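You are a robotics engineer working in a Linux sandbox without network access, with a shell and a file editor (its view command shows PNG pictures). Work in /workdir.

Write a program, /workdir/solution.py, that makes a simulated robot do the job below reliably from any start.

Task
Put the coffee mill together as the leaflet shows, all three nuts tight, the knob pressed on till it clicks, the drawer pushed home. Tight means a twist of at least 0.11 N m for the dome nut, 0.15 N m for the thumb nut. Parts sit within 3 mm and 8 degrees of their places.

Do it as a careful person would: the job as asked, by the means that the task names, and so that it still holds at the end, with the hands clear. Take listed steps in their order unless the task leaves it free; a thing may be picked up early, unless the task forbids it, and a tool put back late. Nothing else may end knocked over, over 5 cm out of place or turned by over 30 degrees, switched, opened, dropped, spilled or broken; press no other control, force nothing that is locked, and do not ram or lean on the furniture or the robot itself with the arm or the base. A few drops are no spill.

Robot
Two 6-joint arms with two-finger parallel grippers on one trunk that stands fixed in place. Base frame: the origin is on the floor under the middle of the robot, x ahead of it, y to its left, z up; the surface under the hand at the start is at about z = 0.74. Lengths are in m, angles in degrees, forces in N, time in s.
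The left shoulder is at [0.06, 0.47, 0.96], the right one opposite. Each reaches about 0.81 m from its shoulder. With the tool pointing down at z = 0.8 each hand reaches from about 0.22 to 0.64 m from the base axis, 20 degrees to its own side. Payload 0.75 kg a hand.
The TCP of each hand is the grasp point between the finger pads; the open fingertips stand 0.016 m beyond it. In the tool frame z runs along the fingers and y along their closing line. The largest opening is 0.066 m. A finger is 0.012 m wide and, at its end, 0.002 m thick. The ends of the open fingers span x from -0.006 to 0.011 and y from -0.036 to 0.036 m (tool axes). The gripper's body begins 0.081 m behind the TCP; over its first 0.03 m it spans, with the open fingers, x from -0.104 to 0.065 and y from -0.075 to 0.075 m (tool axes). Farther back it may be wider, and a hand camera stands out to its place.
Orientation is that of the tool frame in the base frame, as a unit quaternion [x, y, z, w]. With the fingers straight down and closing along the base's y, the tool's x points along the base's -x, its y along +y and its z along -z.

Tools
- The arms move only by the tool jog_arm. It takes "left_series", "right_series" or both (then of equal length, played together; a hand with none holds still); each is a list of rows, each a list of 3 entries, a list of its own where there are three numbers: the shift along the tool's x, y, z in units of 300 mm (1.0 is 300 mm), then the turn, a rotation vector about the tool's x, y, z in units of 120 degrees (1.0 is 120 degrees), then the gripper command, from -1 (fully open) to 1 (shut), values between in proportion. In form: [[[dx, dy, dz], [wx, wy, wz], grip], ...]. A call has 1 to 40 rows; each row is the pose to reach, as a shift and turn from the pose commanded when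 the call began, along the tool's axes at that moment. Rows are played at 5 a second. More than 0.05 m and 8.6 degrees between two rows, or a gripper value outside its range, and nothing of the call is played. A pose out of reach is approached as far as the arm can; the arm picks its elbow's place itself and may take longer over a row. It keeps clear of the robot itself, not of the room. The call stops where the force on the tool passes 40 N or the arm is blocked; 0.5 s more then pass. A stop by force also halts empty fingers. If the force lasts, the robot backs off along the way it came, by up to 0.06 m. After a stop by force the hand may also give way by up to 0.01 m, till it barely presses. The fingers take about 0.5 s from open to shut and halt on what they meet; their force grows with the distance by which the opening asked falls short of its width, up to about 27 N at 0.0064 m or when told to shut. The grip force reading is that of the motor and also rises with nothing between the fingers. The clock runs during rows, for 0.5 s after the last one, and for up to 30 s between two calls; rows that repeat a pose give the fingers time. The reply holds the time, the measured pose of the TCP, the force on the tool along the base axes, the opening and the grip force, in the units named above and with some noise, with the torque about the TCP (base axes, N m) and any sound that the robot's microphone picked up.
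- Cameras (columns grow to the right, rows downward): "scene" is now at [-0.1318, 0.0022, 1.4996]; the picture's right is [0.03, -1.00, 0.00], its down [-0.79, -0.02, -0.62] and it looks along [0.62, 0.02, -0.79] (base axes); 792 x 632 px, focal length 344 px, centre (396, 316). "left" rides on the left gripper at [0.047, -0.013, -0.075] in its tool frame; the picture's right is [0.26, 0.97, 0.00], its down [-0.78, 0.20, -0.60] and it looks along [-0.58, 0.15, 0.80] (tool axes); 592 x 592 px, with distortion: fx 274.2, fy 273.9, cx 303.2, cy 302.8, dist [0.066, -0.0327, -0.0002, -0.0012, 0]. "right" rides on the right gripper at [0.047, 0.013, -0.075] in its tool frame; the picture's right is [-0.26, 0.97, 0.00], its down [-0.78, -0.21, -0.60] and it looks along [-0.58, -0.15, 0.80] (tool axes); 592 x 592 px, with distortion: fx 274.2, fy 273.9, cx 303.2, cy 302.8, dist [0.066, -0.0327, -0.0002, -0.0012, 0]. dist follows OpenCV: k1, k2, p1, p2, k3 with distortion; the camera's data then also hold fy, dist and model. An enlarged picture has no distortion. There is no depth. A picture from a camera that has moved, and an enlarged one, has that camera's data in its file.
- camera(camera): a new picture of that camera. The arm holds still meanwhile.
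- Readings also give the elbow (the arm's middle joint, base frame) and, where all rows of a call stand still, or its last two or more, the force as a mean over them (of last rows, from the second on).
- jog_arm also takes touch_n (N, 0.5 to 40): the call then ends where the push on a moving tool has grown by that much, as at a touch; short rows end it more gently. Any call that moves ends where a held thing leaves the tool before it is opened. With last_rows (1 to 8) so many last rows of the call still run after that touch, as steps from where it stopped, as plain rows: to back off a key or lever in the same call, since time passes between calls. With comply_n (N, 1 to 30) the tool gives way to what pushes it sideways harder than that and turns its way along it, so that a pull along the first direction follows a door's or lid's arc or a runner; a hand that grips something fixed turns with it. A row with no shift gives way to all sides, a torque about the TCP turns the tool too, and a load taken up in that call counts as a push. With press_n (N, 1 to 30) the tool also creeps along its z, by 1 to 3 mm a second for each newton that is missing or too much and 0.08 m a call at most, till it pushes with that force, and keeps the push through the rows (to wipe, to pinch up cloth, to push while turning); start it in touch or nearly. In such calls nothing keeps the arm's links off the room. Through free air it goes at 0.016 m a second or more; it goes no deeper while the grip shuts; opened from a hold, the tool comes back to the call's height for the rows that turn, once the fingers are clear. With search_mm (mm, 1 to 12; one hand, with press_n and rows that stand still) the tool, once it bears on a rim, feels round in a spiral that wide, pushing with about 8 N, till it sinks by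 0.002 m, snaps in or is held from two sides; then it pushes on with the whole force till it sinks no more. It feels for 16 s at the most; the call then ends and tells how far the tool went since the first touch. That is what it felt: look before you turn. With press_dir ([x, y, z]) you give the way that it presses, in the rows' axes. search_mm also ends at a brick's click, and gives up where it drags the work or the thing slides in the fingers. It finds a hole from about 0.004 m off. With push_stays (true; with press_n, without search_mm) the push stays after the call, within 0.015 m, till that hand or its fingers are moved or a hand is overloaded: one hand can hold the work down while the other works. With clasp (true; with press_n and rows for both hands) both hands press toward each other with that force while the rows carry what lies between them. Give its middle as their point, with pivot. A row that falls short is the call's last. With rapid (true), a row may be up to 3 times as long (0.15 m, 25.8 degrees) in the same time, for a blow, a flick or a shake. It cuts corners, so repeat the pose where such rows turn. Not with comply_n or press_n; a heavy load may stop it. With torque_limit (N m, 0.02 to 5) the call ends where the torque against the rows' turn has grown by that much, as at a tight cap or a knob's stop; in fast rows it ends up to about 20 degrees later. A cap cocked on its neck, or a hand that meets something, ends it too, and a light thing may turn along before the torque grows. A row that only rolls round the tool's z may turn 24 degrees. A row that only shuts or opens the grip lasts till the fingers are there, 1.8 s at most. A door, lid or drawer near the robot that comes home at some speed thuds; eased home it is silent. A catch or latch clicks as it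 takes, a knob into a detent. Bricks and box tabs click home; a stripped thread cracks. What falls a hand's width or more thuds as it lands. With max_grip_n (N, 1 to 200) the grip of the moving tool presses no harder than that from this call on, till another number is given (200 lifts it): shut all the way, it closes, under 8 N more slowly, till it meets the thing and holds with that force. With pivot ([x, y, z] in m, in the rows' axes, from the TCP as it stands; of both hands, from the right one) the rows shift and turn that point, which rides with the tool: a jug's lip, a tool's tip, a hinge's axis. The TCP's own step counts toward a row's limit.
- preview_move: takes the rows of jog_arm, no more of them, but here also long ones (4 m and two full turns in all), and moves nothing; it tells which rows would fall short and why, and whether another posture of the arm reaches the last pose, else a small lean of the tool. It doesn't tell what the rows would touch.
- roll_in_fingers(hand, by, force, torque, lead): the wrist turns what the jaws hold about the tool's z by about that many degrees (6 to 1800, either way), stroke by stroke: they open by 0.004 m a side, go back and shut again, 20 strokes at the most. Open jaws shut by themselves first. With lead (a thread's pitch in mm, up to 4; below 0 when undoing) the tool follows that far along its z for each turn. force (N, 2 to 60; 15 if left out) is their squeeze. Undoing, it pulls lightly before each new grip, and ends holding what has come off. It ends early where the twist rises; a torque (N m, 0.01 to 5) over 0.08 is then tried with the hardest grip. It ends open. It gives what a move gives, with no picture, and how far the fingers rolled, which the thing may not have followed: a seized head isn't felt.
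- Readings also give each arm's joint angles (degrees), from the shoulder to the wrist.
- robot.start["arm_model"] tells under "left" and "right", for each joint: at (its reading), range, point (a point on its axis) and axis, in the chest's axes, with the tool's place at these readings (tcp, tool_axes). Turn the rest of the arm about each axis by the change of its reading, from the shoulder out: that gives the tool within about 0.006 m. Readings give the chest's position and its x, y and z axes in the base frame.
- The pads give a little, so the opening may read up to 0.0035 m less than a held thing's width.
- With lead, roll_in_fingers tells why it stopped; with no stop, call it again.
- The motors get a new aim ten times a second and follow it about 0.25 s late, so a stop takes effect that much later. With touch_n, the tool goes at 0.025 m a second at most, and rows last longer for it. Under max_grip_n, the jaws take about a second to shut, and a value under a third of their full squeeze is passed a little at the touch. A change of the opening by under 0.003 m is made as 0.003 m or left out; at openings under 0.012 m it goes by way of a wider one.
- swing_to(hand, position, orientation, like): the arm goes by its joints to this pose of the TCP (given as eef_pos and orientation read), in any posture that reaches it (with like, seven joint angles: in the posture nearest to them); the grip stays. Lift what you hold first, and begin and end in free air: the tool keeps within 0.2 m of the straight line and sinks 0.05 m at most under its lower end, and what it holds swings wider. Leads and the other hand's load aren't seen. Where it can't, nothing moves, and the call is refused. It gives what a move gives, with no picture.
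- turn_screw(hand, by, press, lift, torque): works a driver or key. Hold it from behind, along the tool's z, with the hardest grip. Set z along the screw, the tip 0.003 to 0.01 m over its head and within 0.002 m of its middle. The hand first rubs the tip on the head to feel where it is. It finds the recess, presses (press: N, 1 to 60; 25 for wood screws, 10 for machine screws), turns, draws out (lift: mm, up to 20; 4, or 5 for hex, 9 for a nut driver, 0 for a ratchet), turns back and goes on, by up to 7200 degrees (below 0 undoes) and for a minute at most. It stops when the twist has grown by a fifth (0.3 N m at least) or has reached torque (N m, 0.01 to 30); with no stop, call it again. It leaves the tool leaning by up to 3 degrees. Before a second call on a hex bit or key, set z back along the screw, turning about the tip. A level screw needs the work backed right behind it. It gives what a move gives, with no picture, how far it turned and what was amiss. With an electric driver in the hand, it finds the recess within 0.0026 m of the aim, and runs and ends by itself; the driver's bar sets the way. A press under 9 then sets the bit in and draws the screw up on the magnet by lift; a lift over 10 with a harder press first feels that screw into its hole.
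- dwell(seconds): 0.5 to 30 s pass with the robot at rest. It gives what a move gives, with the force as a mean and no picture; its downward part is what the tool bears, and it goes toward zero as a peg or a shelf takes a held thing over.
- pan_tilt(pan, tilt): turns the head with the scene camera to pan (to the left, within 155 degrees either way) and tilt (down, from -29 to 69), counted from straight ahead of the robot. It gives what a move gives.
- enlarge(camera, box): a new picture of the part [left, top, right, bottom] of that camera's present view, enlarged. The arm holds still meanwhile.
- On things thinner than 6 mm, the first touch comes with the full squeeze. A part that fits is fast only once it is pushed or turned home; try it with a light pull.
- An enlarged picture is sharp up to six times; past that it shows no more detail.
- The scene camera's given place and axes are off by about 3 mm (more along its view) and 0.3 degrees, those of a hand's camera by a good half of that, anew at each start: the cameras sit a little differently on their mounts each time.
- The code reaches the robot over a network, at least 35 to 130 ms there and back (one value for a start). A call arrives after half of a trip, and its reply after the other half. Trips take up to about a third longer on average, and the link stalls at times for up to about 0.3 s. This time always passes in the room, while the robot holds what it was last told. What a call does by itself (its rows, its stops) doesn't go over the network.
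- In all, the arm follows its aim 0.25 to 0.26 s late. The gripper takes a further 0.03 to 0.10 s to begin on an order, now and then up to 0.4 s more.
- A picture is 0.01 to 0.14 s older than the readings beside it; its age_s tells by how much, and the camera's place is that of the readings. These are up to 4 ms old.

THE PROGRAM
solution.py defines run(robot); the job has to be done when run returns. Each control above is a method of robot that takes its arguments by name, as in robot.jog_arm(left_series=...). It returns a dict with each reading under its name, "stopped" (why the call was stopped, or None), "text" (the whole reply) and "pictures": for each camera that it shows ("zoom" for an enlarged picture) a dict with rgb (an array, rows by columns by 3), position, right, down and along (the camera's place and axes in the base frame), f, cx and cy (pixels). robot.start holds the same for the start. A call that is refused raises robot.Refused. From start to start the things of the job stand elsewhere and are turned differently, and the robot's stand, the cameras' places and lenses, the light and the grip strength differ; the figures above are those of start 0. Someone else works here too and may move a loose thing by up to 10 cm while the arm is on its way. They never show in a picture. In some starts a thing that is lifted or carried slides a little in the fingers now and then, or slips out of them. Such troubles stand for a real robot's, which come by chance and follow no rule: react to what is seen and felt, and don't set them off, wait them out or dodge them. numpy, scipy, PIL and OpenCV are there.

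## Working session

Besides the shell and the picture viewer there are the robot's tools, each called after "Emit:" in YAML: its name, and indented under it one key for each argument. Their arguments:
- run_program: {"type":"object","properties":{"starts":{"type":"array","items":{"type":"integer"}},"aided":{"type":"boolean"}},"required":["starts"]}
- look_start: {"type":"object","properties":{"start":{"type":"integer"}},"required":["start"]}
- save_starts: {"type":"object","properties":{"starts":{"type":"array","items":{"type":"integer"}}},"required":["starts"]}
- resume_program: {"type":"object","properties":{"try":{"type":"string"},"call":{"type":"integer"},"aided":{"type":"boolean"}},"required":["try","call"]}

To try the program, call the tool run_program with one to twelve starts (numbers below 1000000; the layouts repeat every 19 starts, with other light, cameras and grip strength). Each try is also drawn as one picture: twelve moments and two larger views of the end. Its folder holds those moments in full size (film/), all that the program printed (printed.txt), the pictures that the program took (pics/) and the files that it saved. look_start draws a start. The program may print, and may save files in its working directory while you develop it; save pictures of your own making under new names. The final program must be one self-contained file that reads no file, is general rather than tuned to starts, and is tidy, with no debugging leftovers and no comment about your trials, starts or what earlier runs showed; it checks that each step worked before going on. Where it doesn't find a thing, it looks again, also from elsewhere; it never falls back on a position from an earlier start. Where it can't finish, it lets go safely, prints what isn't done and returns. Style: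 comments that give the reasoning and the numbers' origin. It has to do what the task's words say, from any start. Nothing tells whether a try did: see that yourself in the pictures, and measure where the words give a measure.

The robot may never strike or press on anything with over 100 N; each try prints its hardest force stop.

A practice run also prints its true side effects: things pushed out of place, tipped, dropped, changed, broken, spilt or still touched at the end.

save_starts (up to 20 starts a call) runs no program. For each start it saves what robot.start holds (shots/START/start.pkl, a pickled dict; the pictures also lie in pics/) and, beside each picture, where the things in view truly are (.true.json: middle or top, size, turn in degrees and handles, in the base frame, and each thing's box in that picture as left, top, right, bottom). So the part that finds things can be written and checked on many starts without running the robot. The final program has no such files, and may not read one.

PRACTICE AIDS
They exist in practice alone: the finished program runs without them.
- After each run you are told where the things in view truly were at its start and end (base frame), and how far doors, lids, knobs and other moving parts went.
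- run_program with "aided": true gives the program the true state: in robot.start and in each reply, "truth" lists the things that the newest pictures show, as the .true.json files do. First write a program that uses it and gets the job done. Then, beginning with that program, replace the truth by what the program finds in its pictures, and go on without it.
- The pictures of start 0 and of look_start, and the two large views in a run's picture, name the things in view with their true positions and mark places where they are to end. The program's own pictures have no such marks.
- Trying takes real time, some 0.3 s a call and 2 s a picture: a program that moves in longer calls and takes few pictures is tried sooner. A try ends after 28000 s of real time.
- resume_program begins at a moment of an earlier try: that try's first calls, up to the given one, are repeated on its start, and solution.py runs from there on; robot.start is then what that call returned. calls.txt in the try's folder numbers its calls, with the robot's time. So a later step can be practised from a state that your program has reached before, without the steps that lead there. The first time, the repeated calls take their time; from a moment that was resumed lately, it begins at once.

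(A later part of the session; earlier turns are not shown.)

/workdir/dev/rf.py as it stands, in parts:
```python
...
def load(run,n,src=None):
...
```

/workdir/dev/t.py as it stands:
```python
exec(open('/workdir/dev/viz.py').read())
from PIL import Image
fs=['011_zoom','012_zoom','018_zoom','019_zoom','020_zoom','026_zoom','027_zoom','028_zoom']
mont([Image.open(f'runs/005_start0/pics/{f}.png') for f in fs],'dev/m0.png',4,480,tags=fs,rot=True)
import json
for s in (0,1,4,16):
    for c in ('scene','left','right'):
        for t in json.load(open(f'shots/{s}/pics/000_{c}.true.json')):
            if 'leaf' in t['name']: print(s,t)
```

```bash
cd /workdir; cat src/i_job.py dev/hooks.py dev/x1.py dev/build.sh
```

```text
# ---------------------------------------------------------------- the job

SHAFT_TIP = 0.112  # above the cone burr's foot
LEAD_IN = 0.035  # how far above the first touch a part is measured and lined up

# Where a part sits on its parent, how far above that it first meets something (entry), and on how
# much of the last way down the fit is close (snug).
Seat = namedtuple("Seat", "parent local entry snug")


class Job:
    def __init__(self, robot):
        self.bench = Bench(robot)
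        self.hands = Hands(self.bench)
        self.table = None

    def the(self, kind, number=0):
        return [thing for thing in self.bench.things if thing.kind is kind][number]

    # -------- the work spot

    def drawer_push(self, case):
        """Tool poses that press the open fingertips on the drawer's front, each side of its knob. The hand
        leans away from the case."""
        return np.array([case @ grip.tool for grip in grips((0, -69.4, 22), 0, (90,), (30, 36, 42), pad=np.array([0, 0, 0.016]))])

    def spot_costs(self, spots):
        """How hard the job is with the case at each of the spots. The nuts need the hand upright, which
        the arms manage only close to the robot; the other parts should be in reach of both hands."""
        def least(arm, tools):
            return self.hands.effort(arm, spots[:, None] @ tools, LEAD_IN).min(1)

        arms, upright = self.bench.arms, np.array([grip.tool for grip in grips((0, 0, 0), 0, tilts=(0,))])
        costs = sum(np.min([least(arm, shift(x, 0, z) @ upright) for arm in arms], 0)
                    for x, z in ((-0.07, 0.11), (0.07, 0.11), (0, 0.185)))
        costs += np.min([least(arm, self.drawer_push(shift(y=-0.08))) + least(arm, self.drawer_push(np.eye(4)))
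                         for arm in arms], 0) / 2
        return costs + sum(np.minimum(least(arm, shift(z=0.176) @ SPRING.tools), 3) for arm in arms)

    def on_table(self, points, margin):
        return (np.c_[points[:, :2], np.ones(len(points))] @ self.table.T < -margin).all()

    def sweep(self, start, goal):
        """Poses of the case as it is slid, with some more for the 15 degrees that it lags in a turn."""
        lag = spin(z=np.clip(-offset(start, goal)[5], -15 * DEG, 15 * DEG))
        return [(CASE.shape, p @ turn) for p in between(start, goal, 6) for turn in (np.eye(4), lag)]

    def in_the_way(self, start, goal):
        case, sweep = self.the(CASE), self.sweep(start, goal)
        return [thing for thing in self.bench.placed if thing is not case and (
            gap_between([thing.piece], sweep[-2:-1], 0.03) < 0.03 or gap_between([thing.piece], sweep, 0.015) < 0.015)]

    def slide_plan(self, goal):
        """A grip with which one arm can slide the case all the way to goal, or None."""
        case = self.the(CASE)
        plan = self.hands.plan(case, case.pose, [goal], alone=True)
        if plan is not None:
            overshoot = spin(z=np.clip(offset(case.pose, goal)[5], -20 * DEG, 20 * DEG))
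            tools = np.array([case.pose, *between(case.pose, goal, 8), goal @ overshoot]) @ plan.grip.tool
            postures = plan.arm.links.inverse(tools)
            if np.isfinite(plan.arm.strain(tools)).all() and np.abs(np.diff(postures, axis=0)).max() < 90 * DEG:
                return plan
        return None

    def choose_spot(self):
        """Where to slide the case next, and how; None if it stands well enough."""
        here = self.the(CASE).pose
        spots = [standing(x, y, TABLE, yaw * DEG) for x in np.arange(0.3, 0.43, 0.02) for y in np.arange(-0.15, 0.151, 0.03)
                 for yaw in (-30, -15, 0, 15, 30, 150, 165, 180, 195, 210)]
        spots = np.array([spot for spot in spots if self.on_table(carry(spot, CASE.shape.corners), 0.005)])
        costs = self.spot_costs(spots)
        if self.spot_costs(here[None])[0] < costs.min() + 2:
            return None
        costs += [3 * norm(step[:3]) + 0.4 * norm(step[3:]) for step in (offset(here, spot) for spot in spots)]
        # Where no arm can do it in one go, the case goes part of the way first.
        for share in ([1] * 6, [1, 1, 1, 0, 0, 0.5], [1, 1, 1, 0, 0, 0], [0.5] * 6):
            choices = []
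            for index in np.argsort(costs)[:40]:
                if choices and costs[index] > min(cost for cost, *_ in choices):
                    break
                goal = nudged(here, offset(here, spots[index]) * share)
                plan = self.slide_plan(goal)
                if plan is not None and self.on_table(carry(goal, CASE.shape.corners), -0.01):
                    blockers = self.in_the_way(here, goal)
                    if all(thing.kind.grips for thing in blockers):
                        choices.append((costs[index] + len(blockers), plan, blockers))
            if choices:
                return min(choices, key=lambda choice: choice[0])[1:]
        raise Trouble("no arm can move the case within reach")

    def place_case(self):
        """Slide the case to where the arms reach it from above. It is too heavy to be lifted."""
        case = self.the(CASE)
        for _ in range(5):
            choice = self.choose_spot()
            if choice is None:
                return
            plan, blockers = choice
            print('slide', plan.arm.side, plan.goal[:3, 3] / MM, yaw_of(plan.goal) / DEG, [t.kind.name for t in blockers])  # dev
            for thing in blockers:
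                self.set_aside(thing, self.sweep(case.pose, plan.goal))
            arm = plan.arm
            self.hands.pick(case, plan)
            for _ in range(3):
                # The case turns less than the hand, so it is measured and the rest is made up.
                arm.line(level(plan.goal, case.pose) @ inv(case.local), 0.06)
                if self.bench.measure([self.bench.snap(arm)], [Doubt(case, 2, (1, 1, 8), PAD)])[case] < 0.5:
                    raise Trouble("the case slipped from the jaws")
                if abs(offset(case.pose, plan.goal)[5]) < 5 * DEG:
                    break
            arm.play([arm.read])
            self.hands.release(case)
            self.see_case(arm, 4, 2)
        raise Trouble("the case does not get within reach")

    def see_case(self, arm, shifts, turns):
        case = self.the(CASE)
        case.local = standing(*case.local[:2, 3], TABLE, yaw_of(case.local))
        doubt = Doubt(case, shifts, (0.6, 0.6, turns), carry(case.pose, [0, 0, 0.08]))
        if self.bench.measure([self.bench.snap(arm)], [doubt])[case] < 0.5:
            raise Trouble("the case is not where it was seen")

    # -------- moving parts about the table

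    def free_spots(self, thing, keep_out):
        """For each free place on the table, the poses that a thing can have there, lying as it does now.
        Places near to it, to the mill and to the robot come first."""
        rest = shift(*-thing.corners.mean(0)[:2]) @ thing.pose
        rest = shift(z=TABLE - carry(rest, thing.kind.shape.corners)[:, 2].min()) @ rest
        others = self.bench.obstacles(thing) + keep_out
        taken = KDTree(np.vstack([carry(at, shape.skin)[:, :2] for shape, at in others]))
        ends = thing.pose[:2, 3], self.the(CASE).pose[:2, 3]
        places = product(np.arange(0.26, 0.6, 0.03), np.arange(-0.45, 0.46, 0.03))
        for x, y in sorted(places, key=lambda p: norm(p - ends[0]) + norm(p - ends[1]) + 2 * abs(p[0] - 0.33)):
            spots = [standing(x, y, 0, yaw) @ rest for yaw in np.arange(0, 360, 15) * DEG]
            spots = [spot for spot in spots if self.on_table(carry(spot, thing.kind.shape.corners), 0.02)
                     and taken.query(carry(spot, thing.kind.shape.skin)[:, :2])[0].min() > 0.03
                     and gap_between([(thing.kind.shape, spot)], others, 0.02) >= 0.02]
            if spots:
                yield spots

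    def set_down(self, thing, plan):
        arm, kind = plan.arm, thing.kind
        self.lift(thing, plan)
        self.bench.travel(arm, shift(z=HOVER) @ plan.goal @ inv(thing.local))
        self.see_held(thing)
        goal = plan.goal
        print('down', arm.creep(shift(z=-4 * MM) @ goal @ inv(thing.local), thing.local[:3, 3]))  # dev
        self.hands.release(thing)
        thing.local = goal

    def set_aside(self, thing, keep_out):
        for limit in (6, np.inf):
            for spots in self.free_spots(thing, keep_out):
                plan = self.hands.plan(thing, thing.pose, spots, limit=limit)
                if plan is not None:
                    return self.set_down(thing, plan)
        raise Trouble(f"there is no free spot for the {thing.kind.name}")

    def lift(self, thing, plan):
        self.hands.pick(thing, plan)
        plan.arm.rise(HOVER)

    def see_held(self, thing):
        arm = thing.parent
        if self.bench.measure([self.bench.snap(arm, thing.corners)], [self.hands.held_doubt(thing)])[thing] < 0.4:
            raise Trouble(f"the {thing.kind.name} has slipped in the fingers")

    def fetch(self, thing, goals, height, upright=False):
        """Lift a thing with a grip that suits one of the goals. If there is none, it is first set down
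        where another grip or the other hand can take it."""
        plan = self.hands.plan(thing, thing.pose, goals, height, upright, limit=7)
        if plan is None:
            self.set_down(thing, self.relay(thing, goals, height, upright))
            plan = self.hands.plan(thing, thing.pose, goals, height, upright)
        print('plan', thing.kind.name, plan.arm.side, round(plan.cost, 2), 'tilt', 180 - lean_of(plan.grip.tool) / DEG)  # dev
        self.lift(thing, plan)
        return plan

    def relay(self, thing, goals, height, upright):
        turning = thing.kind.period or lean_of(thing.pose) > 30 * DEG
        for limit in (3.5, 6, np.inf):
            for spots in self.free_spots(thing, []):
                if self.hands.plan(thing, thing.pose, spots, limit=2 * limit) is None:
                    continue
                if turning:
                    spots = [spot for spot in spots[::2] if self.hands.plan(thing, spot, goals, height, upright, limit)]
                elif self.hands.plan(thing, spots[0], goals, height, upright, limit) is None:
                    continue
                plan = self.hands.plan(thing, thing.pose, spots, limit=2 * limit) if spots else None
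                if plan is not None:
                    print('relay', thing.kind.name, plan.arm.side, plan.goal[:3, 3] / MM, plan.cost)  # dev
                    return plan
        raise Trouble(f"no hand can take the {thing.kind.name} to its place")

    # -------- fitting parts

    def mill_doubts(self):
        case, cone = self.the(CASE), self.the(CONE)
        doubts = [Doubt(case, 2.5, (0.5, 0.5, 0.8), carry(case.pose, [0, 0, 0.09]))]
        if cone.parent is case:
            # The shaft has play in its bearing; it leans less once the bush holds it.
            lean = 0.5 if self.the(BUSH).parent is case else 1.5
            doubts.append(Doubt(cone, (0.1, 0.1, 0.3), (lean, lean, 5)))
        return doubts

    def line_up(self, thing, target):
        """Measure the held part and the mill in the same pictures, one of them enlarged round the target."""
        arm = thing.parent
        near = np.array(list(product((-0.015, 0.015), repeat=3))) + target
        pictures = [self.bench.snap(arm), self.bench.snap(arm, np.vstack([thing.corners, near]))]
        found = self.bench.measure(pictures, [self.hands.held_doubt(thing), *self.mill_doubts()])
        if found[self.the(CASE)] < 0.5:
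            raise Trouble("the case is not where it was seen")
        if found[thing] < 0.4:
            raise Trouble(f"the {thing.kind.name} has slipped in the fingers")

    def lower(self, thing, goal, **options):
        goal = thing.kind.nearest(goal, thing.pose)
        return thing.parent.creep(goal @ inv(thing.local), thing.local[:3, 3], **options)

    def bring(self, thing, seat, upright=False):
        """Fetch a part and lower it till it is about to meet its seat."""
        def goal(z):
            return seat.parent.pose @ seat.local @ shift(z=z)

        plan = self.fetch(thing, thing.kind.twins(goal(0)), seat.entry + LEAD_IN, upright)
        self.bench.travel(plan.arm, shift(z=seat.entry + LEAD_IN) @ plan.goal @ inv(thing.local))
        self.line_up(thing, goal(seat.entry)[:3, 3])
        if seat.entry > seat.snug:
            # First the bore goes over the shaft's tip, wherever that leans. The hopper's is 29 mm up.
            tip = carry(self.the(CONE).pose, [0, 0, SHAFT_TIP - (0.029 if thing.kind is HOPPER else 0)])
            self.lower(thing, pose(goal(0), tip), near=2 * MM)
            if thing.kind in (RING, HOPPER):
                self.lower(thing, goal(seat.snug + 0.02), near=6 * MM)
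                self.line_up(thing, goal(seat.snug)[:3, 3])
        self.lower(thing, goal(seat.snug), near=1.5 * MM)
        return plan.arm

    def put_in(self, thing, seat):
        arm = self.bring(thing, seat)
        left = self.lower(thing, seat.parent.pose @ seat.local @ shift(z=-MM), guided=True) - MM
        print('seated', thing.kind.name, left / MM)  # dev
        self.hands.release(thing, seat.parent, seat.entry + LEAD_IN)
        self.check(arm, thing, seat)

    def check(self, arm, thing, seat):
        thing.local = thing.kind.nearest(seat.local, thing.local)
        pictures = [self.bench.snap(arm), self.bench.snap(arm, thing.corners)]
        doubts = self.mill_doubts() + [Doubt(thing, (0.5, 0.5, 2), (1, 1, 2 if thing.kind.period else 0))] * (thing.kind is not CONE)
        self.bench.measure(pictures, doubts)
        print('check', thing.kind.name, offset(seat.local, thing.local)[:3] / MM, lean_of(thing.local) / DEG, [(t['centre'], t['yaw'], t['tilt'], t['foot_top_z']) for t in self.bench.robot.truth if TRUE_NAMES.get(t['name']) in (thing.kind, CASE)])  # dev

    def seats(self):
        case, cone, crank = self.the(CASE), self.the(CONE), self.the(CRANK)

        def seat(parent, x, z, entry, snug):
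            return Seat(parent, shift(x * MM, 0, z * MM), entry * MM, snug * MM)

        return {CONE: seat(case, 0, 64, 8, 8), RING: seat(case, 0, 72, 104, 8), HOPPER: seat(case, 0, 80, 96, 13),
                BUSH: seat(case, 0, 109, 67, 9), SPRING: seat(cone, 0, 63, 49, 37), COLLAR: seat(cone, 0, 79, 33, 22),
                CRANK: seat(cone, 0, 88, 24, 13), DOME_NUT: seat(cone, 0, 98, 14, 14), KNOB: seat(crank, 72, 10, 15, 15),
                THUMB_NUT: [seat(case, x, 83, 10, 10) for x in (-70, 70)]}


def level(goal, p):
    """The pose p slid over the table to the place and yaw of goal."""
    return nudged(p, np.r_[goal[:2, 3] - p[:2, 3], 0, 0, 0, wrap(yaw_of(goal) - yaw_of(p))])


# ================================================================ development hooks
import pickle, time, io, base64, zlib, traceback
np.set_printoptions(precision=3, suppress=True, linewidth=220)
KINDS = {k.name: k for k in list(globals().values()) if isinstance(k, Kind)}
TRUE_NAMES = {'mill case': CASE, 'cone burr': CONE, 'ring burr': RING, 'bean hopper': HOPPER, 'thumb nut': THUMB_NUT, 'shaft bush': BUSH,
              'burr spring': SPRING, 'thrust collar': COLLAR, 'mill crank': CRANK, 'dome nut': DOME_NUT, 'crank knob': KNOB,
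              'grounds drawer': DRAWER, 'parts block': BLOCK, 'coffee mill leaflet': LEAFLET}


class Spy:
    """Counts calls and keeps the last truth."""
    def __init__(self, robot, calls=0):
        self.r, self.start, self.Refused, self.calls, self.t, self.pics = robot, robot.start, robot.Refused, calls, 0, 0
        self.truth = robot.start.get('truth') or []; self.all = list(self.truth)

    def __getattr__(self, name):
        def call(**kw):
            r = getattr(self.r, name)(**kw)
            self.calls += 1
            self.pics += len(r.get('pictures') or {})
            self.t = r.get('t', self.t)
            if r.get('pictures'): self.truth = r.get('truth') or []; self.all += self.truth
            extra = [l for l in r['text'].split('\n') if name not in ('camera', 'enlarge') and not any(l.startswith(k) for k in ('t:', 'left_', 'right_', 'chest', 'head pan', 'left joints', 'right joints', 'truth'))]
            if extra or r['stopped']: print(f'   [{self.calls} {name}]', r['stopped'], ' | '.join(extra)[:400])
            return r
        return call


def true_pose(t):
    k = TRUE_NAMES[t['name']]
    W = standing(*t['centre'][:2], t['foot_top_z'][0], t['yaw'] * DEG)
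    if t['tilt'] > 45:
        return standing(*t['centre'], t['yaw'] * DEG + np.pi) @ spin(y=t['tilt'] * DEG) @ shift(*-k.shape.middle)
    return W @ shift(*(-k.shape.middle * [1, 1, 0]))


COUNT = [0]
def fitted(self, pictures, sights, x, slots):
    COUNT[0] += 1
    ims = []
    for p in pictures:
        im = p.rgb.copy()
        for own in sights.values():
            for s in own:
                if s.picture is p and len(s.points):
                    for u in np.rint(p.pixels(carry(s.place(x), s.points))).astype(int):
                        im[max(u[1], 0):u[1] + 2, max(u[0], 0):u[0] + 2] = (0, 255, 0)
        ims.append(im)
    names = '+'.join(t.kind.name.split()[0] for t in slots)
    h = max(i.shape[0] for i in ims)
    cv2.imwrite(f'ov{COUNT[0]:03d}_{names}.jpg', np.hstack([np.pad(i, ((0, h - i.shape[0]), (0, 0), (0, 0))) for i in ims])[..., ::-1], [1, 85])
    with open(f'fit{COUNT[0]:03d}.pkl', 'wb') as f:
        pickle.dump(dict(pics=self.robot.pics, cams=[(p.pose, p.given, p.f, p.centre) for p in pictures], fingers=[[at for _, at in p.fingers] for p in pictures], arms=[(a.side, a.pose, a.gap) for a in self.arms],
                         things=[(t.kind.name, t.local, self.things.index(t.parent) if t.parent in self.things else getattr(t.parent, 'side', None)) for t in self.things],
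                         doubts=[(self.things.index(t), d.axes, d.spread, d.pivot, x[sl]) for t, (d, sl) in slots.items()], truth=self.robot.truth), f)
    print(f' fit {COUNT[0]} call {self.robot.calls} t {self.robot.t}:', '; '.join(
        f'{t.kind.name} {(x[sl] @ d.axes)[:3] / MM} {(x[sl] @ d.axes)[3:] / DEG}'.replace('  ', ' ') for t, (d, sl) in
        [(t, (d, sl)) for t, (d, sl) in slots.items()]), '|', ' '.join(f'{t.kind.name.split()[0]}:' + '/'.join(f'{s.support:.2f}({len(s.points)})' for s in own) for t, own in sights.items()))
Bench.fitted = fitted
np.set_printoptions(precision=1, suppress=True, linewidth=220)


class _P(pickle.Pickler):
    def persistent_id(self, o):
        if isinstance(o, Spy): return 'robot'
        if isinstance(o, Kind): return 'kind:' + o.name
        if isinstance(o, Picture): return 'pic:' + repr((o.f, o.centre.tolist(), o.size.tolist()))
    def reducer_override(self, o):
        if type(o).__name__ in ('Arm', 'Linkage', 'Thing', 'Bench', 'Hands', 'Job', 'Survey'):
            return (getattr, (Make(), 'x')) if False else (dict, (), None, None, iter([('__cls__', type(o).__name__), *o.__dict__.items()]))
        return NotImplemented


def dump_state(obj, name):
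    with open(name, 'wb') as f: _P(f).dump((obj, obj.bench.robot.calls, COUNT[0]))


def load_state(blob, robot):
    class U(pickle.Unpickler):
        def persistent_load(self, i):
            if i == 'robot': return robot
            if i.startswith('kind:'): return KINDS[i[5:]]
            f, c, s = eval(i[4:]); p = Picture.__new__(Picture); p.f, p.centre, p.size = f, np.array(c), np.array(s); return p
    raw, robot.calls, COUNT[0] = U(io.BytesIO(zlib.decompress(base64.b64decode(blob)))).load()
    memo = {}
    def build(o):
        if id(o) in memo: return memo[id(o)]
        if isinstance(o, dict) and '__cls__' in o:
            cls = globals()[o['__cls__']]; n = memo[id(o)] = cls.__new__(cls)
            n.__dict__.update({k: build(v) for k, v in o.items() if k != '__cls__'}); return n
        if type(o) is list: n = memo[id(o)] = []; n += [build(v) for v in o]; return n
        if type(o) is dict: return {k: build(v) for k, v in o.items()}
        return o
    return build(raw)


def truth_things(bench, noise=2 * MM):
    rng = np.random.default_rng(1)
    for t in bench.robot.all:
        if t['name'] in TRUE_NAMES and t['centre'][0] < 1:
            k, W = TRUE_NAMES[t['name']], true_pose(t)
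            if not any(o.kind is k and norm(o.pose[:3, 3] - W[:3, 3]) < .02 for o in bench.things):
                bench.things.append(Thing(k, shift(*(rng.normal(size=2) * noise), 0) @ W))
    print([(t.kind.name) for t in bench.things])


def checkpoint(job, name):
    dump_state(job, f'state_{name}.pkl'); print(f'=== {name} at call', job.bench.robot.calls, 't', job.bench.robot.t, 'cpu', round(time.process_time()))


def run(robot):
    robot = Spy(robot)
    job = Job(robot); bench = job.bench
    job.table = np.array([[-1, 0, .245], [1, 0, -.9], [0, 1, -.7], [0, -1, -.6]])
    for arm in bench.arms: bench.park(arm)
    robot.camera(camera='scene'); truth_things(bench)
    bench.calibrate(job.the(CASE)); truth_things(bench)
    checkpoint(job, 'calib')
    job.place_case()
    checkpoint(job, 'case')
    seats = job.seats()
    for kind in (CONE, RING, HOPPER):
        job.put_in(job.the(kind), seats[kind]); checkpoint(job, kind.name.split()[0])
#!/bin/bash
# usage: build.sh [dev tail files...]
cd /workdir; cat src/*.py dev/hooks.py "$@" > solution.py; python -m py_compile solution.py && python -c "
import time;t=time.time();exec(open('/workdir/solution.py').read());print('import',round(time.time()-t,2))"
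```

```bash
cd /workdir; cat dev/rf.py; cat /tmp/t.py; cat dev/x5.py; cat dev/p1.py; cat dev/mont.py; ls runs; ls shots/0 shots/0/pics
```

```text
"""offline refit: from rf import *; b,pics,doubts,d=load('020_start1',13); show(b,pics,'/tmp/a.png')"""
import sys,json,glob,os
sys.path.insert(0,'/workdir/dev')
from mont import mont
from PIL import Image
exec(''.join(open(f).read() for f in sorted(glob.glob('/workdir/src/*.py')))+open('/workdir/dev/hooks.py').read())
os.makedirs('/tmp/rf',exist_ok=True); os.chdir('/tmp/rf')
def picture(path):
    d=json.load(open(path)); d['rgb']=np.array(Image.open(path[:-5]+'.png').convert('RGB')); return Picture(d)
class A:
    parent=None; pieces=staticmethod(Arm.pieces)
def load(run,n,src=None):
    d=pickle.load(open(f'/workdir/runs/{run}/fit{n:03d}.pkl','rb'))
    metas={f:json.load(open(f)) for f in glob.glob(f'/workdir/runs/{src or run}/pics/*.json') if 'true' not in f}
    pics=[]
    for i,(P,G,f,c) in enumerate(d['cams']):
        best=min(metas,key=lambda k:norm(np.array(metas[k]['position'])-G[:3,3])*1000+abs(metas[k]['f']-f)+abs(metas[k]['cx']-.5-c[0])+norm(np.array(metas[k]['along'])-G[:3,2])*100)
        p=picture(best); p.pose=P; p.path=best; p.fingers=[(FINGER,at) for at in d['fingers'][i]] if 'fingers' in d else [x for _,Q,g in d['arms'] for x in Arm.pieces(Q,g)[:2]]; pics.append(p)
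    b=Bench.__new__(Bench); b.arms=[]
    for side,P,gap in d['arms']:
        a=A(); a.side,a.pose,a.local,a.gap=side,P,P,gap; b.arms.append(a)
    b.things=[Thing(KINDS[k],l) for k,l,_ in d['things']]
    for t,(_,_,p) in zip(b.things,d['things']): t.parent=None if p is None else b.things[p] if isinstance(p,int) else b.arms[p=='right']
    b.robot=type('R',(),dict(pics=0,calls=0,t=0,truth=d['truth']))()
    doubts=[]
    for i,axes,spread,pivot,x in d['doubts']:
        D=Doubt.__new__(Doubt); D.thing,D.axes,D.spread,D.pivot,D.x=b.things[i],axes,spread,pivot,x; doubts.append(D)
    b.the=lambda k,n=0:[t for t in b.things if t.kind is k][n]
    return b,pics,doubts,d
def applied(doubts):
    for D in doubts: D.thing.local=D.local(D.x)
def overlay(b,p,only=None,k=1):
    im=cv2.resize(p.rgb,None,fx=k,fy=k,interpolation=cv2.INTER_CUBIC); back=inv(p.pose)
    hands=[(s,lambda x,at=back@at:at,.3*MM) for s,at in p.fingers]
    for t in b.placed:
        if only and t.kind not in only: continue
        s=Sight(p,t.kind.shape,lambda x,t=t:back@t.pose,[(o.kind.shape,lambda x,o=o:back@o.pose,.4*MM) for o in b.placed if o is not t]+hands)
        s.sample(None)
        for u in np.rint((p.pixels(carry(back@t.pose,s.points))+.5)*k-.5).astype(int): im[max(u[1],0):u[1]+2,max(u[0],0):u[0]+2]=(0,255,0)
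    return im
def show(b,pics,out='/tmp/a.png',**k): mont([overlay(b,p,**k) for p in pics],out,len(pics))
def truth(d): return [(t['name'],t['centre'],t['yaw'],t['tilt'],t['foot_top_z']) for t in d['truth']]
def sights_of(b,pictures,doubts):
    ends=np.cumsum([len(d.spread) for d in doubts]); slots={d.thing:(d,slice(e-len(d.spread),e)) for d,e in zip(doubts,ends)}
    def where(t,x):
        local=slots[t][0].local(x[slots[t][1]]) if t in slots else t.local
        return local if t.parent is None else where(t.parent,x)@local
    out=[]
    for p in pictures:
        back=inv(p.pose); places={t:lambda x,t=t,back=back:back@where(t,x) for t in b.placed}
        hands=[(s,lambda x,at=back@at:at,.3*MM) for s,at in p.fingers]
        for t in b.placed:
            if any(t.rides_on(r) for r in slots):
                s=Sight(p,t.kind.shape,places[t],[(o.kind.shape,pl,.4*MM) for o,pl in places.items() if o is not t]+hands); s.kind=t.kind; out.append(s)
    return out,np.concatenate([d.spread for d in doubts])
def bundle(kind,make,P,free,fits,reach=(6,5,4,3,2.5,2,1.5,1.5),sig=2.0):
    """fits: list of (bench,pics,doubts); fits the shape parameters of kind and each fit's unknowns"""
    P=dict(P); P0=dict(P); X=[np.zeros(sum(len(d.spread) for d in f[2])) for f in fits]
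    for r in reach:
        kind.shape=sh=make(P); pert=[make({**P,k:P[k]+1e-4}) for k in free]
        H=np.eye(len(free))/sig**2; bb=np.array([P0[k]-P[k] for k in free])/sig**2; keep=[]
        for gi,f in enumerate(fits):
            sights,sp=sights_of(*f); X[gi]=x=refine(sights,X[gi],sp,reaches=(r,)*2)[0]
            A=np.eye(len(x)); a=-x/sp; B=np.zeros((len(x),len(free)))
            for s in sights:
                if s.support==0: continue
                found,w=s.found; here=s.place(x); eye=inv(here)[:3,3]
                px,n,rates=s.linearise(x,np.diag(sp)); e=((found-px)*n).sum(1)/3; Dm=np.zeros((len(px),len(free)))
                if s.kind is kind:
                    p0=sh.outline(eye)[0]
                    for j,q in enumerate(pert):
                        p1=q.outline(eye)[0]
                        if len(p1)==len(p0): Dm[:,j]=((s.picture.pixels(carry(here,p1[s.index]))-s.picture.pixels(carry(here,p0[s.index])))*n).sum(1)/1e-4/3
                Jx=np.einsum('ni,nik->nk',n,rates)/3
                A+=Jx.T@(Jx*w[:,None]); a+=Jx.T@(w*e); B+=Jx.T@(Dm*w[:,None]); H+=Dm.T@(Dm*w[:,None]); bb+=Dm.T@(w*e)
            H-=B.T@np.linalg.solve(A,B); bb-=B.T@np.linalg.solve(A,a); keep.append((A,a,B,sp))
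        dd=np.linalg.solve(H,bb); dd*=min(1,1.5/np.abs(dd).max())
        for k,v in zip(free,dd): P[k]+=float(v)
        for gi,(A,a,B,sp) in enumerate(keep): X[gi]=X[gi]+np.linalg.solve(A,a-B@dd)*sp
    print(' '.join(f'{k}={P[k]:.2f}({s:.2f})' for k,s in zip(free,np.sqrt(np.diag(np.linalg.inv(H))))))
    kind.shape=make(P)
    for f,x in zip(fits,X):
        i=0
        for d in f[2]: v=x[i:i+len(d.spread)]; i+=len(v); d.thing.local=d.local(v); print('  ',d.thing.kind.name,(v@d.axes)[:3]/MM,(v@d.axes)[3:]/DEG,end='')
        print()
    return P
import sys; sys.path.insert(0,'/workdir/dev')
from rf import *
def make(P):
    g=type('G',(),P)
    s = Shape(0.7).drum(4, 0, 4, 12, rims=(True, False)).drum(g.rb, g.zb, g.rc, g.zc, rims=(True, True)).drum(g.rs, g.zc, g.rs, g.zs, rims=(True, True))
    for a,b in product((-1,1),repeat=2):
        s.line((g.h*a,0,g.zq),(g.h*a,2.4*b,g.zq)).line((0,g.h*a,g.zq),(2.4*b,g.h*a,g.zq)).line((g.k*a,g.k*b,g.zs+1),(g.k*a,g.k*b,g.zq-1))
    s.block(-2.7,2.7,-2.7,2.7,g.zs,g.zq-.3)
    return s.drum(g.rt, g.zq, g.rt, g.zt, rims=(False, False)).circle(g.re, g.ze)
P=dict(rb=13.9,zb=15.8,rc=6.86,zc=33.3,rs=3.96,zs=92.4,h=2.84,k=2.65,zq=103.3,rt=2.52,zt=110,re=1.52,ze=112)
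fits=[]
b,pics,D,d=load('020_start1',13); cone=b.the(CONE); cone.local=standing(0,0,.060,90*DEG); fits.append((b,pics,[D[0],Doubt(cone,(.2,.2,.01),(1,1,3))]))
for run,n in (('020_start1',11),('020_start8',10)):
    b,pics,D,d=load(run,n); applied(D); fits.append((b,pics,[Doubt(b.the(CONE),(3,3,1.5),(.5,.5,3))]))
for run,n in (('020_start1',12),('020_start8',11)):
    b,pics,D,d=load(run,n); applied(D); fits.append((b,pics,D))
bundle(CONE,make,P,[k for k in P if k not in ("ze","zt")],fits,reach=(8,6,5,4,3,2,1.5,1.5))

ims=[overlay(fits[0][0],fits[0][1][1])]
for n in (13,14,15):
    b,pics,D,d=load('020_start8',n); applied(D); ims.append(overlay(b,pics[-1]))
mont(ims,'/tmp/a.png',2,size=650)


def run(robot):
    robot = Spy(robot)
    job = Job(robot); bench = job.bench; hands = job.hands
    job.table = np.array([[-1, 0, .245], [1, 0, -.9], [0, 1, -.7], [0, -1, -.6]])
    for arm in bench.arms: bench.park(arm)
    robot.camera(camera='scene'); truth_things(bench, 0)
    bench.calibrate(job.the(CASE)); truth_things(bench, 0)
    for thing in [t for t in bench.things if t.kind.grips and t.kind not in (CASE, CONE)]:
        robot.camera(camera='scene') if False else None
        plan = hands.plan(thing, thing.pose, [thing.pose], limit=9)
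        if plan is None: continue
        arm, grip = plan.arm, plan.grip; arm.opening = arm.OPEN
        print('#####', thing.kind.name, arm.side, 'tilt', 180 - lean_of(thing.pose @ grip.tool) / DEG)
        try:
            margin = np.array(list(product((-1, 1), (-1, 1), (0,)))) * 0.008
            box = lambda: (thing.corners[:, None] + margin).reshape(-1, 3)
            turning = thing.kind.period or lean_of(thing.pose) > 30 * DEG
            doubt = lambda s: Doubt(thing, (s, s, 2), (0.5, 0.5, 5 if turning else 0), thing.corners.mean(0))
            bench.travel(arm, shift(z=.07) @ thing.pose @ grip.tool)
            pics = [bench.snap(arm, box())]
            if bench.measure(pics, [doubt(5)])[thing] < .4: continue
            arm.creep(shift(z=.025) @ thing.pose @ grip.tool, fine=0); pics.append(bench.snap(arm, box())); bench.measure(pics, [doubt(1.5)])
            tool = thing.pose @ grip.tool
            arm.opening = hands.room(arm, tool, grip.width, HOVER, bench.obstacles(), least=-2 * MM)
            arm.creep(tool); pics.append(bench.snap(arm, box())); bench.measure(pics, [doubt(1)])
            print('  before', carry(inv(arm.pose) @ thing.pose @ grip.tool, PAD) / MM)
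            arm.set_opening(0); rest = thing.local; thing.attach(arm); print('  gap', arm.gap / MM, grip.width / MM)
            bench.measure([bench.snap(arm, box())], [Doubt(thing, 2, (1, 2, 5 if turning else 0), PAD)])
            arm.rise(.04)
            bench.measure([bench.snap(arm, box())], [Doubt(thing, 1, (1, 2, 3 if turning else 0), PAD)])
            arm.creep(shift(z=-2 * MM) @ rest @ inv(thing.local), thing.local[:3, 3]); hands.release(thing); thing.local = rest
        except Trouble as e:
            print('trouble', e)
import sys,json,glob
exec(''.join(open(f).read() for f in sorted(glob.glob('/workdir/src/*.py')))+open('/workdir/dev/hooks.py').read())
class Fake:
    Refused=Exception
    def __init__(s,n): s.start=pickle.load(open(f'/workdir/shots/{n}/start.pkl','rb'))
def layout(n):
    job=Job(Fake(n)); T={}
    for f in glob.glob(f'/workdir/shots/{n}/pics/*.true.json'):
        for t in json.load(open(f))['things']:
            if t['name'] in TRUE_NAMES and t['centre'][0]<1: T[(t['name'],*t['centre'])]=t
    job.bench.things=[Thing(TRUE_NAMES[t['name']],true_pose(t)) for t in T.values()]
    edge=.295 if n in (6,11) else .15 if n==4 else .245
    job.table=np.array([[-1,0,edge],[1,0,-.9],[0,1,-.7],[0,-1,-.6]])
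    return job
if __name__=='__main__':
  for n in map(int,sys.argv[1:] or range(19)):
    job=layout(n); case=job.the(CASE); t0=time.time(); print(n,case.pose[:2,3]/MM,round(yaw_of(case.pose)/DEG),end=': ')
    for k in range(4):
        try: c=job.choose_spot()
        except Trouble as e: print(e,end=''); break
        if c is None: break
        plan,bl=c; print('->',plan.arm.side,round(plan.cost,1),plan.goal[:2,3]/MM,round(yaw_of(plan.goal)/DEG),[t.kind.name for t in bl],end=' ')
        for t in bl: job.bench.things.remove(t)
        case.local=plan.goal
    print('cost',job.spot_costs(case.pose[None]),round(time.time()-t0,1),'s')
import sys,pickle
from PIL import Image, ImageDraw
def mont(ims,out,cols=3,size=None,tags=None,rot=False):
    ims=[Image.fromarray(i) if not isinstance(i,Image.Image) else i for i in ims]
    if rot: ims=[i.rotate(180) for i in ims]
    w,h=(size,size) if size else ims[0].size
    W=Image.new('RGB',(cols*w,((len(ims)+cols-1)//cols)*h))
    for i,im in enumerate(ims):
        im=im.copy()
        if size: 
            k=size/max(im.size); im=im.resize((int(im.size[0]*k),int(im.size[1]*k)),Image.LANCZOS)
        if tags: ImageDraw.Draw(im).text((3,3),str(tags[i]),fill=(255,0,255))
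        W.paste(im,((i%cols)*w,(i//cols)*h))
    W.save(out)
002_start0
003_start0
004_start0
005_start0
006_start0
006_start2
006_start7
007_start0
008_start0
009_start0
010_start0
011_start8
012_start8
013_start8
014_start13
015_start0
016_start0
017_start0
018_start0
019_start0
019_start1
019_start8
020_start0
020_start1
020_start8
021_start0
021_start8
022_start8
023_start0
023_start8
024_start0
024_start8
025_start0
025_start8
026_start1
026_start8
027_start0
027_start8
shots/0:
pics
start.pkl

shots/0/pics:
000_left.json
000_left.png
000_left.true.json
000_right.json
000_right.png
000_right.true.json
000_scene.json
000_scene.png
000_scene.true.json
```

View /workdir/start0/pics/000_scene.png

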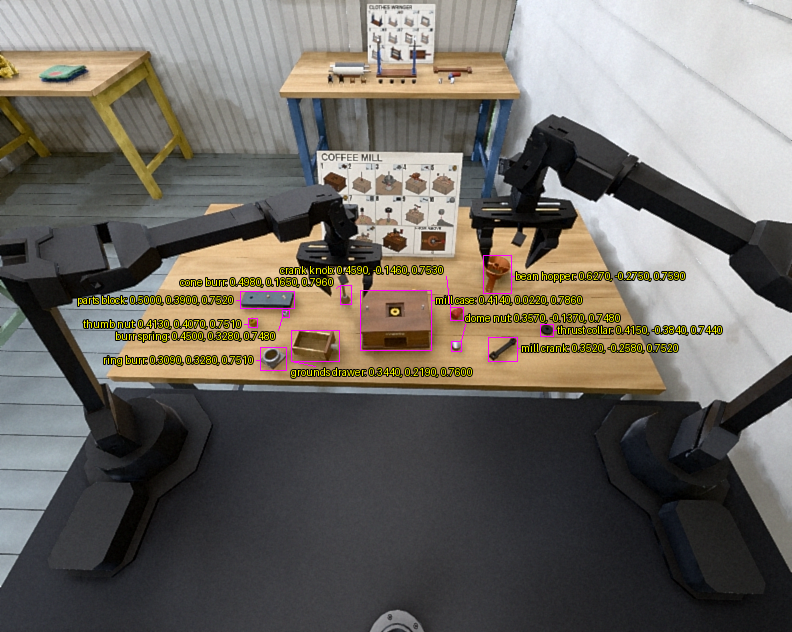

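```bash
cd /workdir; grep -v creep runs/026_start8/printed.txt | cut -c1-220 | head -120
```

```text
['case', 'cone burr', 'ring burr', 'hopper', 'bush', 'collar', 'crank', 'drawer', 'thumb nut', 'thumb nut', 'dome nut', 'knob', 'parts block']
 fit 1 call 5 t 9.6: case [ 0.4 -0.3 -0.1] [0. 0.5 0.7] | case:0.95(400)
calib [ 0.  -0.  -0.  -0.1 -0.3 -0.7 -0.  -0.   0.   0.  -0.  -0. ] [ 0.3 -0.1] [ 0. -0. -0.  0.  0.  0.]
 fit 2 call 7 t 13.6: case [-0.  0.4 -0.2] [-0.4 -0.3 -0.3] | case:0.96(400)
calib [ 0.  -0.  -0.1 -0.  -0.  -0.8 -0.  -0.   0.   0.  -0.   0. ] [-0.3  0.9] [ 0.1  0.1  0.1 -0.7 -0.5 -0.4]
 fit 3 call 9 t 19.8: case [-0.6 -0.9 0.1] [0. 0.2 0.1] | case:0.95(400)
calib [-0.   0.  -0.1 -0.  -0.1 -0.8  0.   0.  -0.  -0.   0.  -0. ] [0.2 0.2] [-0.4 -0.4 -0.  -0.   0.2  0.3]
 fit 4 call 12 t 29.8: case [ 3. -3.  1.3] [-0.3 0.7 0.6] | case:0.93(400)
calib [-0.   0.  -0.1 -0.  -0.2 -0.7  0.2  0.2  0.  -0.8 -0.9  1.1] [ 0.5 -0.1] [ 0.1 -0.2  0.1  0.3  0.3  0.2]
 fit 5 call 14 t 34.0: case [-0.8 3.6 2.7] [0.5 0.2 0.8] | case:0.89(400)
calib [-0.1  0.  -0.1 -0.  -0.1 -1.   0.5  0.3 -0.1 -1.8 -1.   2.3] [1.3 1. ] [ 0.   1.   0.4 -0.6 -0.2  0.2]
 fit 6 call 16 t 40.3: case [-0.6 -1.6 -3. ] [-0.  0.4 0.3] | case:0.86(399)
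calib [-0.   0.  -0.1 -0.  -0.1 -1.   0.8  0.2 -0.1 -2.2 -0.8  2.9] [0.5 0.2] [-0.  -0.5 -1.   0.1  0.2  0.5]
['case', 'cone burr', 'ring burr', 'hopper', 'bush', 'collar', 'crank', 'drawer', 'thumb nut', 'thumb nut', 'dome nut', 'knob', 'parts block', 'leaflet', 'spring']
##### ring burr left tilt 0.0
 fit 7 call 19 t 47.6: ring burr [ 1.8 -1.2 -4.8] [-0.1 0.3 0.5] | ring:0.86(400)
 fit 8 call 23 t 51.2: ring burr [-0.2 -0.1 1.5] [-0.1 0.1 0.1] | ring:0.67(400)/0.89(400)
 fit 9 call 31 t 57.6: ring burr [-0.  0.  0.1] [-0.  0.1 -0.1] | ring:0.65(400)/0.88(400)/0.54(400)
  before [ 0.2  0.6 11. ]
  gap 39.199999999999996 41.4
 fit 10 call 33 t 59.8: ring burr [-0.8 0.1 -1.3] [-0.2 0.2 -1.1] | ring:0.82(400)
 fit 11 call 35 t 62.2: ring burr [ 0.1 0.1 -0.1] [-0.4 -0.  1.4] | ring:0.90(400)
##### hopper right tilt 0.0
 fit 12 call 50 t 81.4: hopper [ 1.2 -0.  0.6] [ 0.1 -0.  0. ] | hopper:0.96(400)
 fit 13 call 54 t 85.0: hopper [ 0. -0.1 -0.1] [ 0.1 0.1 -0.1] | hopper:0.95(400)/0.86(400)
 fit 14 call 59 t 89.1: hopper [0. 0.1 0. ] [ 0.1 -0.1 -0. ] | hopper:0.96(400)/0.84(400)/0.53(400)
  before [ 2.7  0.1 19. ]
  gap 20.5 22.0
 fit 15 call 61 t 91.3: hopper [ 0. -1.5 0.1] [-0.2 0.2 1. ] | hopper:0.87(400)
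 fit 16 call 63 t 93.4: hopper [-0.4 -0.1 0.2] [ 0.7 -1.1 5.9] | hopper:0.86(400)
##### bush left tilt 8.537736562175269e-07
 fit 17 call 90 t 122.0: bush [ 1.1 0.4 -0.2] [ 0.1 -0.1 0. ] | bush:0.88(287)
 fit 18 call 94 t 125.7: bush [ 0. -0.1 0. ] [ 0. -0.1 0. ] | bush:0.89(286)/0.85(286)
 fit 19 call 105 t 134.8: bush [-0. -0.  0.1] [ 0. -0.1 0. ] | bush:0.88(286)/0.86(286)/0.90(294)
  before [ 0.9  0.5 10.7]
  gap 20.9 22.0
 fit 20 call 107 t 136.6: bush [-0.7 -0.2 -0.5] [-0.1 -0.4 0. ] | bush:0.95(238)
 fit 21 call 109 t 138.7: bush [-0. 0. 0.] [-0. -0.1 0. ] | bush:0.97(238)
##### collar right tilt 8.537736562175269e-07
 fit 22 call 129 t 162.1: collar [ 1. -1.1 1.1] [0. 0.1 0. ] | collar:0.65(360)
 fit 23 call 133 t 165.9: collar [-0. -0.  0.1] [0. 0.1 0. ] | collar:0.65(360)/0.00(363)
 fit 24 call 143 t 174.2: collar [ 0. 0. -0.] [0. 0.1 0. ] | collar:0.66(360)/0.00(363)/0.02(366)
  before [ 3.5 -0.5 11.1]
  gap 0.0 31.399999999999995
 fit 25 call 145 t 176.0: collar [-5.6 -0.6 -2.3] [-0.  0.7 0. ] | collar:0.03(67)
 fit 26 call 147 t 178.3: collar [-0.2 -0. -0.1] [-0.  0.2 0. ] | collar:0.02(63)
##### crank right tilt 0.0
 fit 27 call 161 t 193.4: crank [ 0.1 -0.9 1.2] [-0.2 0.  0.1] | crank:0.92(400)
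 fit 28 call 166 t 197.5: crank [ 0.1 -0.4 0.2] [0. 0.3 0.1] | crank:0.92(400)/0.90(400)
 fit 29 call 178 t 207.4: crank [-0.1 -0.2 0.4] [0. 0.2 0. ] | crank:0.82(400)/0.89(400)/0.84(400)
  before [2.  0.4 9.4]
  gap 17.6 17.6
 fit 30 call 180 t 209.7: crank [-0.5 0.3 0.6] [-1. -0.2 0. ] | crank:0.91(398)
 fit 31 call 182 t 211.9: crank [-0.1 0.  0.1] [-0.2 -0.7 -0.2] | crank:0.93(398)
##### drawer left tilt 0.0
 fit 32 call 203 t 237.3: drawer [ 0.6 -0.3 -0. ] [-0.1 0.3 -0.6] | drawer:0.88(400)
 fit 33 call 207 t 240.7: drawer [ 0. -0. -0.1] [-0.1 0.3 0. ] | drawer:0.86(400)/0.89(399)
 fit 34 call 221 t 252.2: drawer [ 0. -0. -0.] [-0.1 0.1 0. ] | drawer:0.85(400)/0.89(399)/0.88(397)
  before [ 1.  -2.3  5.9]
  gap 55.4 56.6
 fit 35 call 223 t 254.4: drawer [ 0.1 1.9 -0.6] [-0.4 0.1 -0.1] | drawer:0.87(394)
 fit 36 call 225 t 256.7: drawer [-0.  0.1 -0. ] [-0.4 -0.5 0.1] | drawer:0.85(394)
##### thumb nut left tilt 15.0
 fit 37 call 248 t 284.1: thumb nut [-0.6 0. -1.7] [0. 0. 0.] | thumb:0.91(255)
 fit 38 call 252 t 287.9: thumb nut [0. 0. 0.3] [ 0.1 -0.1 0. ] | thumb:0.87(255)/0.85(260)
 fit 39 call 265 t 298.3: thumb nut [-0. -0.1 0.3] [-0.2 0.1 0. ] | thumb:0.81(255)/0.79(259)/0.46(263)
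  before [1.6 2.8 8.8]
  gap 19.599999999999998 20.9
 fit 40 call 267 t 300.1: thumb nut [ 0.2 0.3 -1. ] [-0.2 -0.3 0. ] | thumb:0.88(205)
 fit 41 call 269 t 302.4: thumb nut [ 0.1 0.1 -0.1] [-0.9 0.4 0. ] | thumb:0.86(207)
##### thumb nut right tilt 0.0
 fit 42 call 286 t 325.9: thumb nut [ 1.6 -0.8 -0.6] [0.2 0.2 0. ] | thumb:0.94(274)
 fit 43 call 292 t 331.2: thumb nut [-0. -0.1 0.4] [0. 0. 0.] | thumb:0.83(274)/0.81(278)
 fit 44 call 304 t 340.9: thumb nut [-0. -0.1 0.2] [0. 0.2 0. ] | thumb:0.72(274)/0.84(278)/0.84(294)
  before [ 3.7 -0.3 11.1]
  gap 19.8 20.9
 fit 45 call 306 t 342.6: thumb nut [ 0.2 -1.2 0.3] [0.1 0.4 0. ] | thumb:0.90(243)
 fit 46 call 308 t 345.0: thumb nut [ 0. -0. -0.] [0.1 0.1 0. ] | thumb:0.89(244)
##### dome nut right tilt 15.0
 fit 47 call 324 t 363.3: dome nut [ 1.7 -0.8 -0.2] [0. 0. 0.] | dome:0.96(361)
 fit 48 call 328 t 367.1: dome nut [0.1 0.1 0.2] [ 0.1 -0.3 0. ] | dome:0.90(361)/0.96(361)
 fit 49 call 340 t 376.9: dome nut [ 0. -0. -0.] [ 0.1 -0.1 0. ] | dome:0.89(360)/0.96(361)/0.90(349)
  before [ 1.5  0.2 10.8]
  gap 22.9 24.0
 fit 50 call 342 t 378.6: dome nut [-0.  0.1 -0.2] [ 0.1 -0.2 0. ] | dome:0.89(300)
 fit 51 call 344 t 380.7: dome nut [-0. -0. 0.] [0.2 0. 0. ] | dome:0.90(303)
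##### knob right tilt 8.999999999999972
 fit 52 call 360 t 400.9: knob [ 0.9 -0.1 2.3] [-0.2 -0.1 -3.5] | knob:0.60(334)
 fit 53 call 364 t 404.3: knob [0.2 0.1 0.6] [-0.5 -0.2 0.7] | knob:0.64(333)/0.62(336)
 fit 54 call 376 t 414.0: knob [-0.1 -0.3 -1.9] [-0.2 -0.1 -1. ] | knob:0.58(332)/0.56(335)/0.66(336)
  before [ 0.7  2.4 13.4]
  gap 26.4 28.4
 fit 55 call 378 t 416.0: knob [-0.2 0.2 -2.4] [ 0. -1.6 0.3] | knob:0.67(314)
 fit 56 call 380 t 418.1: knob [ 0.2 0.2 -0.5] [ 0.  0. -1.4] | knob:0.61(316)
##### spring left tilt 8.537736562175269e-07
 fit 57 call 398 t 441.9: spring [ 1.1 0.7 -0.8] [ 0. -0.2 0. ] | spring:0.77(228)
 fit 58 call 403 t 446.4: spring [-0.2 0.1 0.6] [-0. -0.1 0. ] | spring:0.80(228)/0.67(234)
 fit 59 call 413 t 454.7: spring [-0.3 -0.2 1. ] [-0.2 -0.3 0. ] | spring:0.80(228)/0.68(234)/0.62(245)
  before [-0.5 -0.5  9.4]
  gap 14.3 14.6
 fit 60 call 415 t 456.4: spring [-0.8 1.1 0.9] [-0.2 -0.2 0. ] | spring:0.80(153)
 fit 61 call 417 t 458.6: spring [0.1 0. 0.1] [-0.4 -1.8 0. ] | spring:0.68(151)
```

```bash
cd /workdir; python - <<'E'
import json,glob
seen={}
for f in glob.glob('shots/*/pics/*.true.json'):
    for t in json.load(open(f))['things']:
        seen.setdefault(t['name'],[]).append(t)
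for k,v in seen.items():
    if v[0]['centre'][0]<1: print(k,len(v),{kk:vv for kk,vv in v[0].items() if kk not in('name','box')})
E
```

```text
mill case 57 {'centre': [0.511, 0.061, 0.786], 'size': [0.176, 0.136, 0.093], 'yaw': 36.0, 'tilt': 0, 'foot_top_z': [0.74, 0.833]}
cone burr 54 {'centre': [0.476, 0.489, 0.796], 'size': [0.028, 0.028, 0.112], 'yaw': 144.0, 'tilt': 0, 'foot_top_z': [0.74, 0.852]}
ring burr 57 {'centre': [0.296, 0.106, 0.751], 'size': [0.046, 0.046, 0.022], 'yaw': 173.0, 'tilt': 0, 'foot_top_z': [0.74, 0.762]}
bean hopper 57 {'centre': [0.513, -0.174, 0.759], 'size': [0.162, 0.082, 0.038], 'yaw': -65.0, 'tilt': 0, 'foot_top_z': [0.74, 0.778]}
shaft bush 57 {'centre': [0.44, 0.299, 0.749], 'size': [0.022, 0.022, 0.018], 'yaw': 14.0, 'tilt': 0, 'foot_top_z': [0.74, 0.758]}
burr spring 54 {'centre': [0.455, 0.354, 0.748], 'size': [0.015, 0.015, 0.016], 'yaw': 177.0, 'tilt': 0, 'foot_top_z': [0.74, 0.756]}
thrust collar 57 {'centre': [0.324, -0.4, 0.744], 'size': [0.032, 0.032, 0.009], 'yaw': 82.0, 'tilt': 0, 'foot_top_z': [0.74, 0.749]}
mill crank 57 {'centre': [0.332, -0.275, 0.752], 'size': [0.09, 0.018, 0.025], 'yaw': -12.0, 'tilt': 0, 'foot_top_z': [0.74, 0.765]}
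grounds drawer 57 {'centre': [0.392, 0.47, 0.76], 'size': [0.066, 0.112, 0.04], 'yaw': -1.0, 'tilt': 0, 'foot_top_z': [0.74, 0.78]}
thumb nut 111 {'centre': [0.438, 0.244, 0.751], 'size': [0.021, 0.021, 0.022], 'yaw': 76.0, 'tilt': 0, 'foot_top_z': [0.74, 0.762]}
dome nut 57 {'centre': [0.452, -0.354, 0.748], 'size': [0.024, 0.024, 0.016], 'yaw': 97.0, 'tilt': 0, 'foot_top_z': [0.74, 0.756]}
crank knob 57 {'centre': [0.313, -0.018, 0.753], 'size': [0.028, 0.028, 0.034], 'yaw': 138.0, 'tilt': 81, 'foot_top_z': [0.737, 0.77]}
parts block 33 {'centre': [0.5, 0.39, 0.752], 'size': [0.14, 0.048, 0.024], 'yaw': -90.0, 'tilt': 0, 'foot_top_z': [0.74, 0.764]}
coffee mill leaflet 18 {'centre': [0.699, 0.063, 0.873], 'size': [0.42, 0.193, 0.265], 'yaw': -88.0, 'tilt': 0, 'foot_top_z': [0.74, 1.005]}
```

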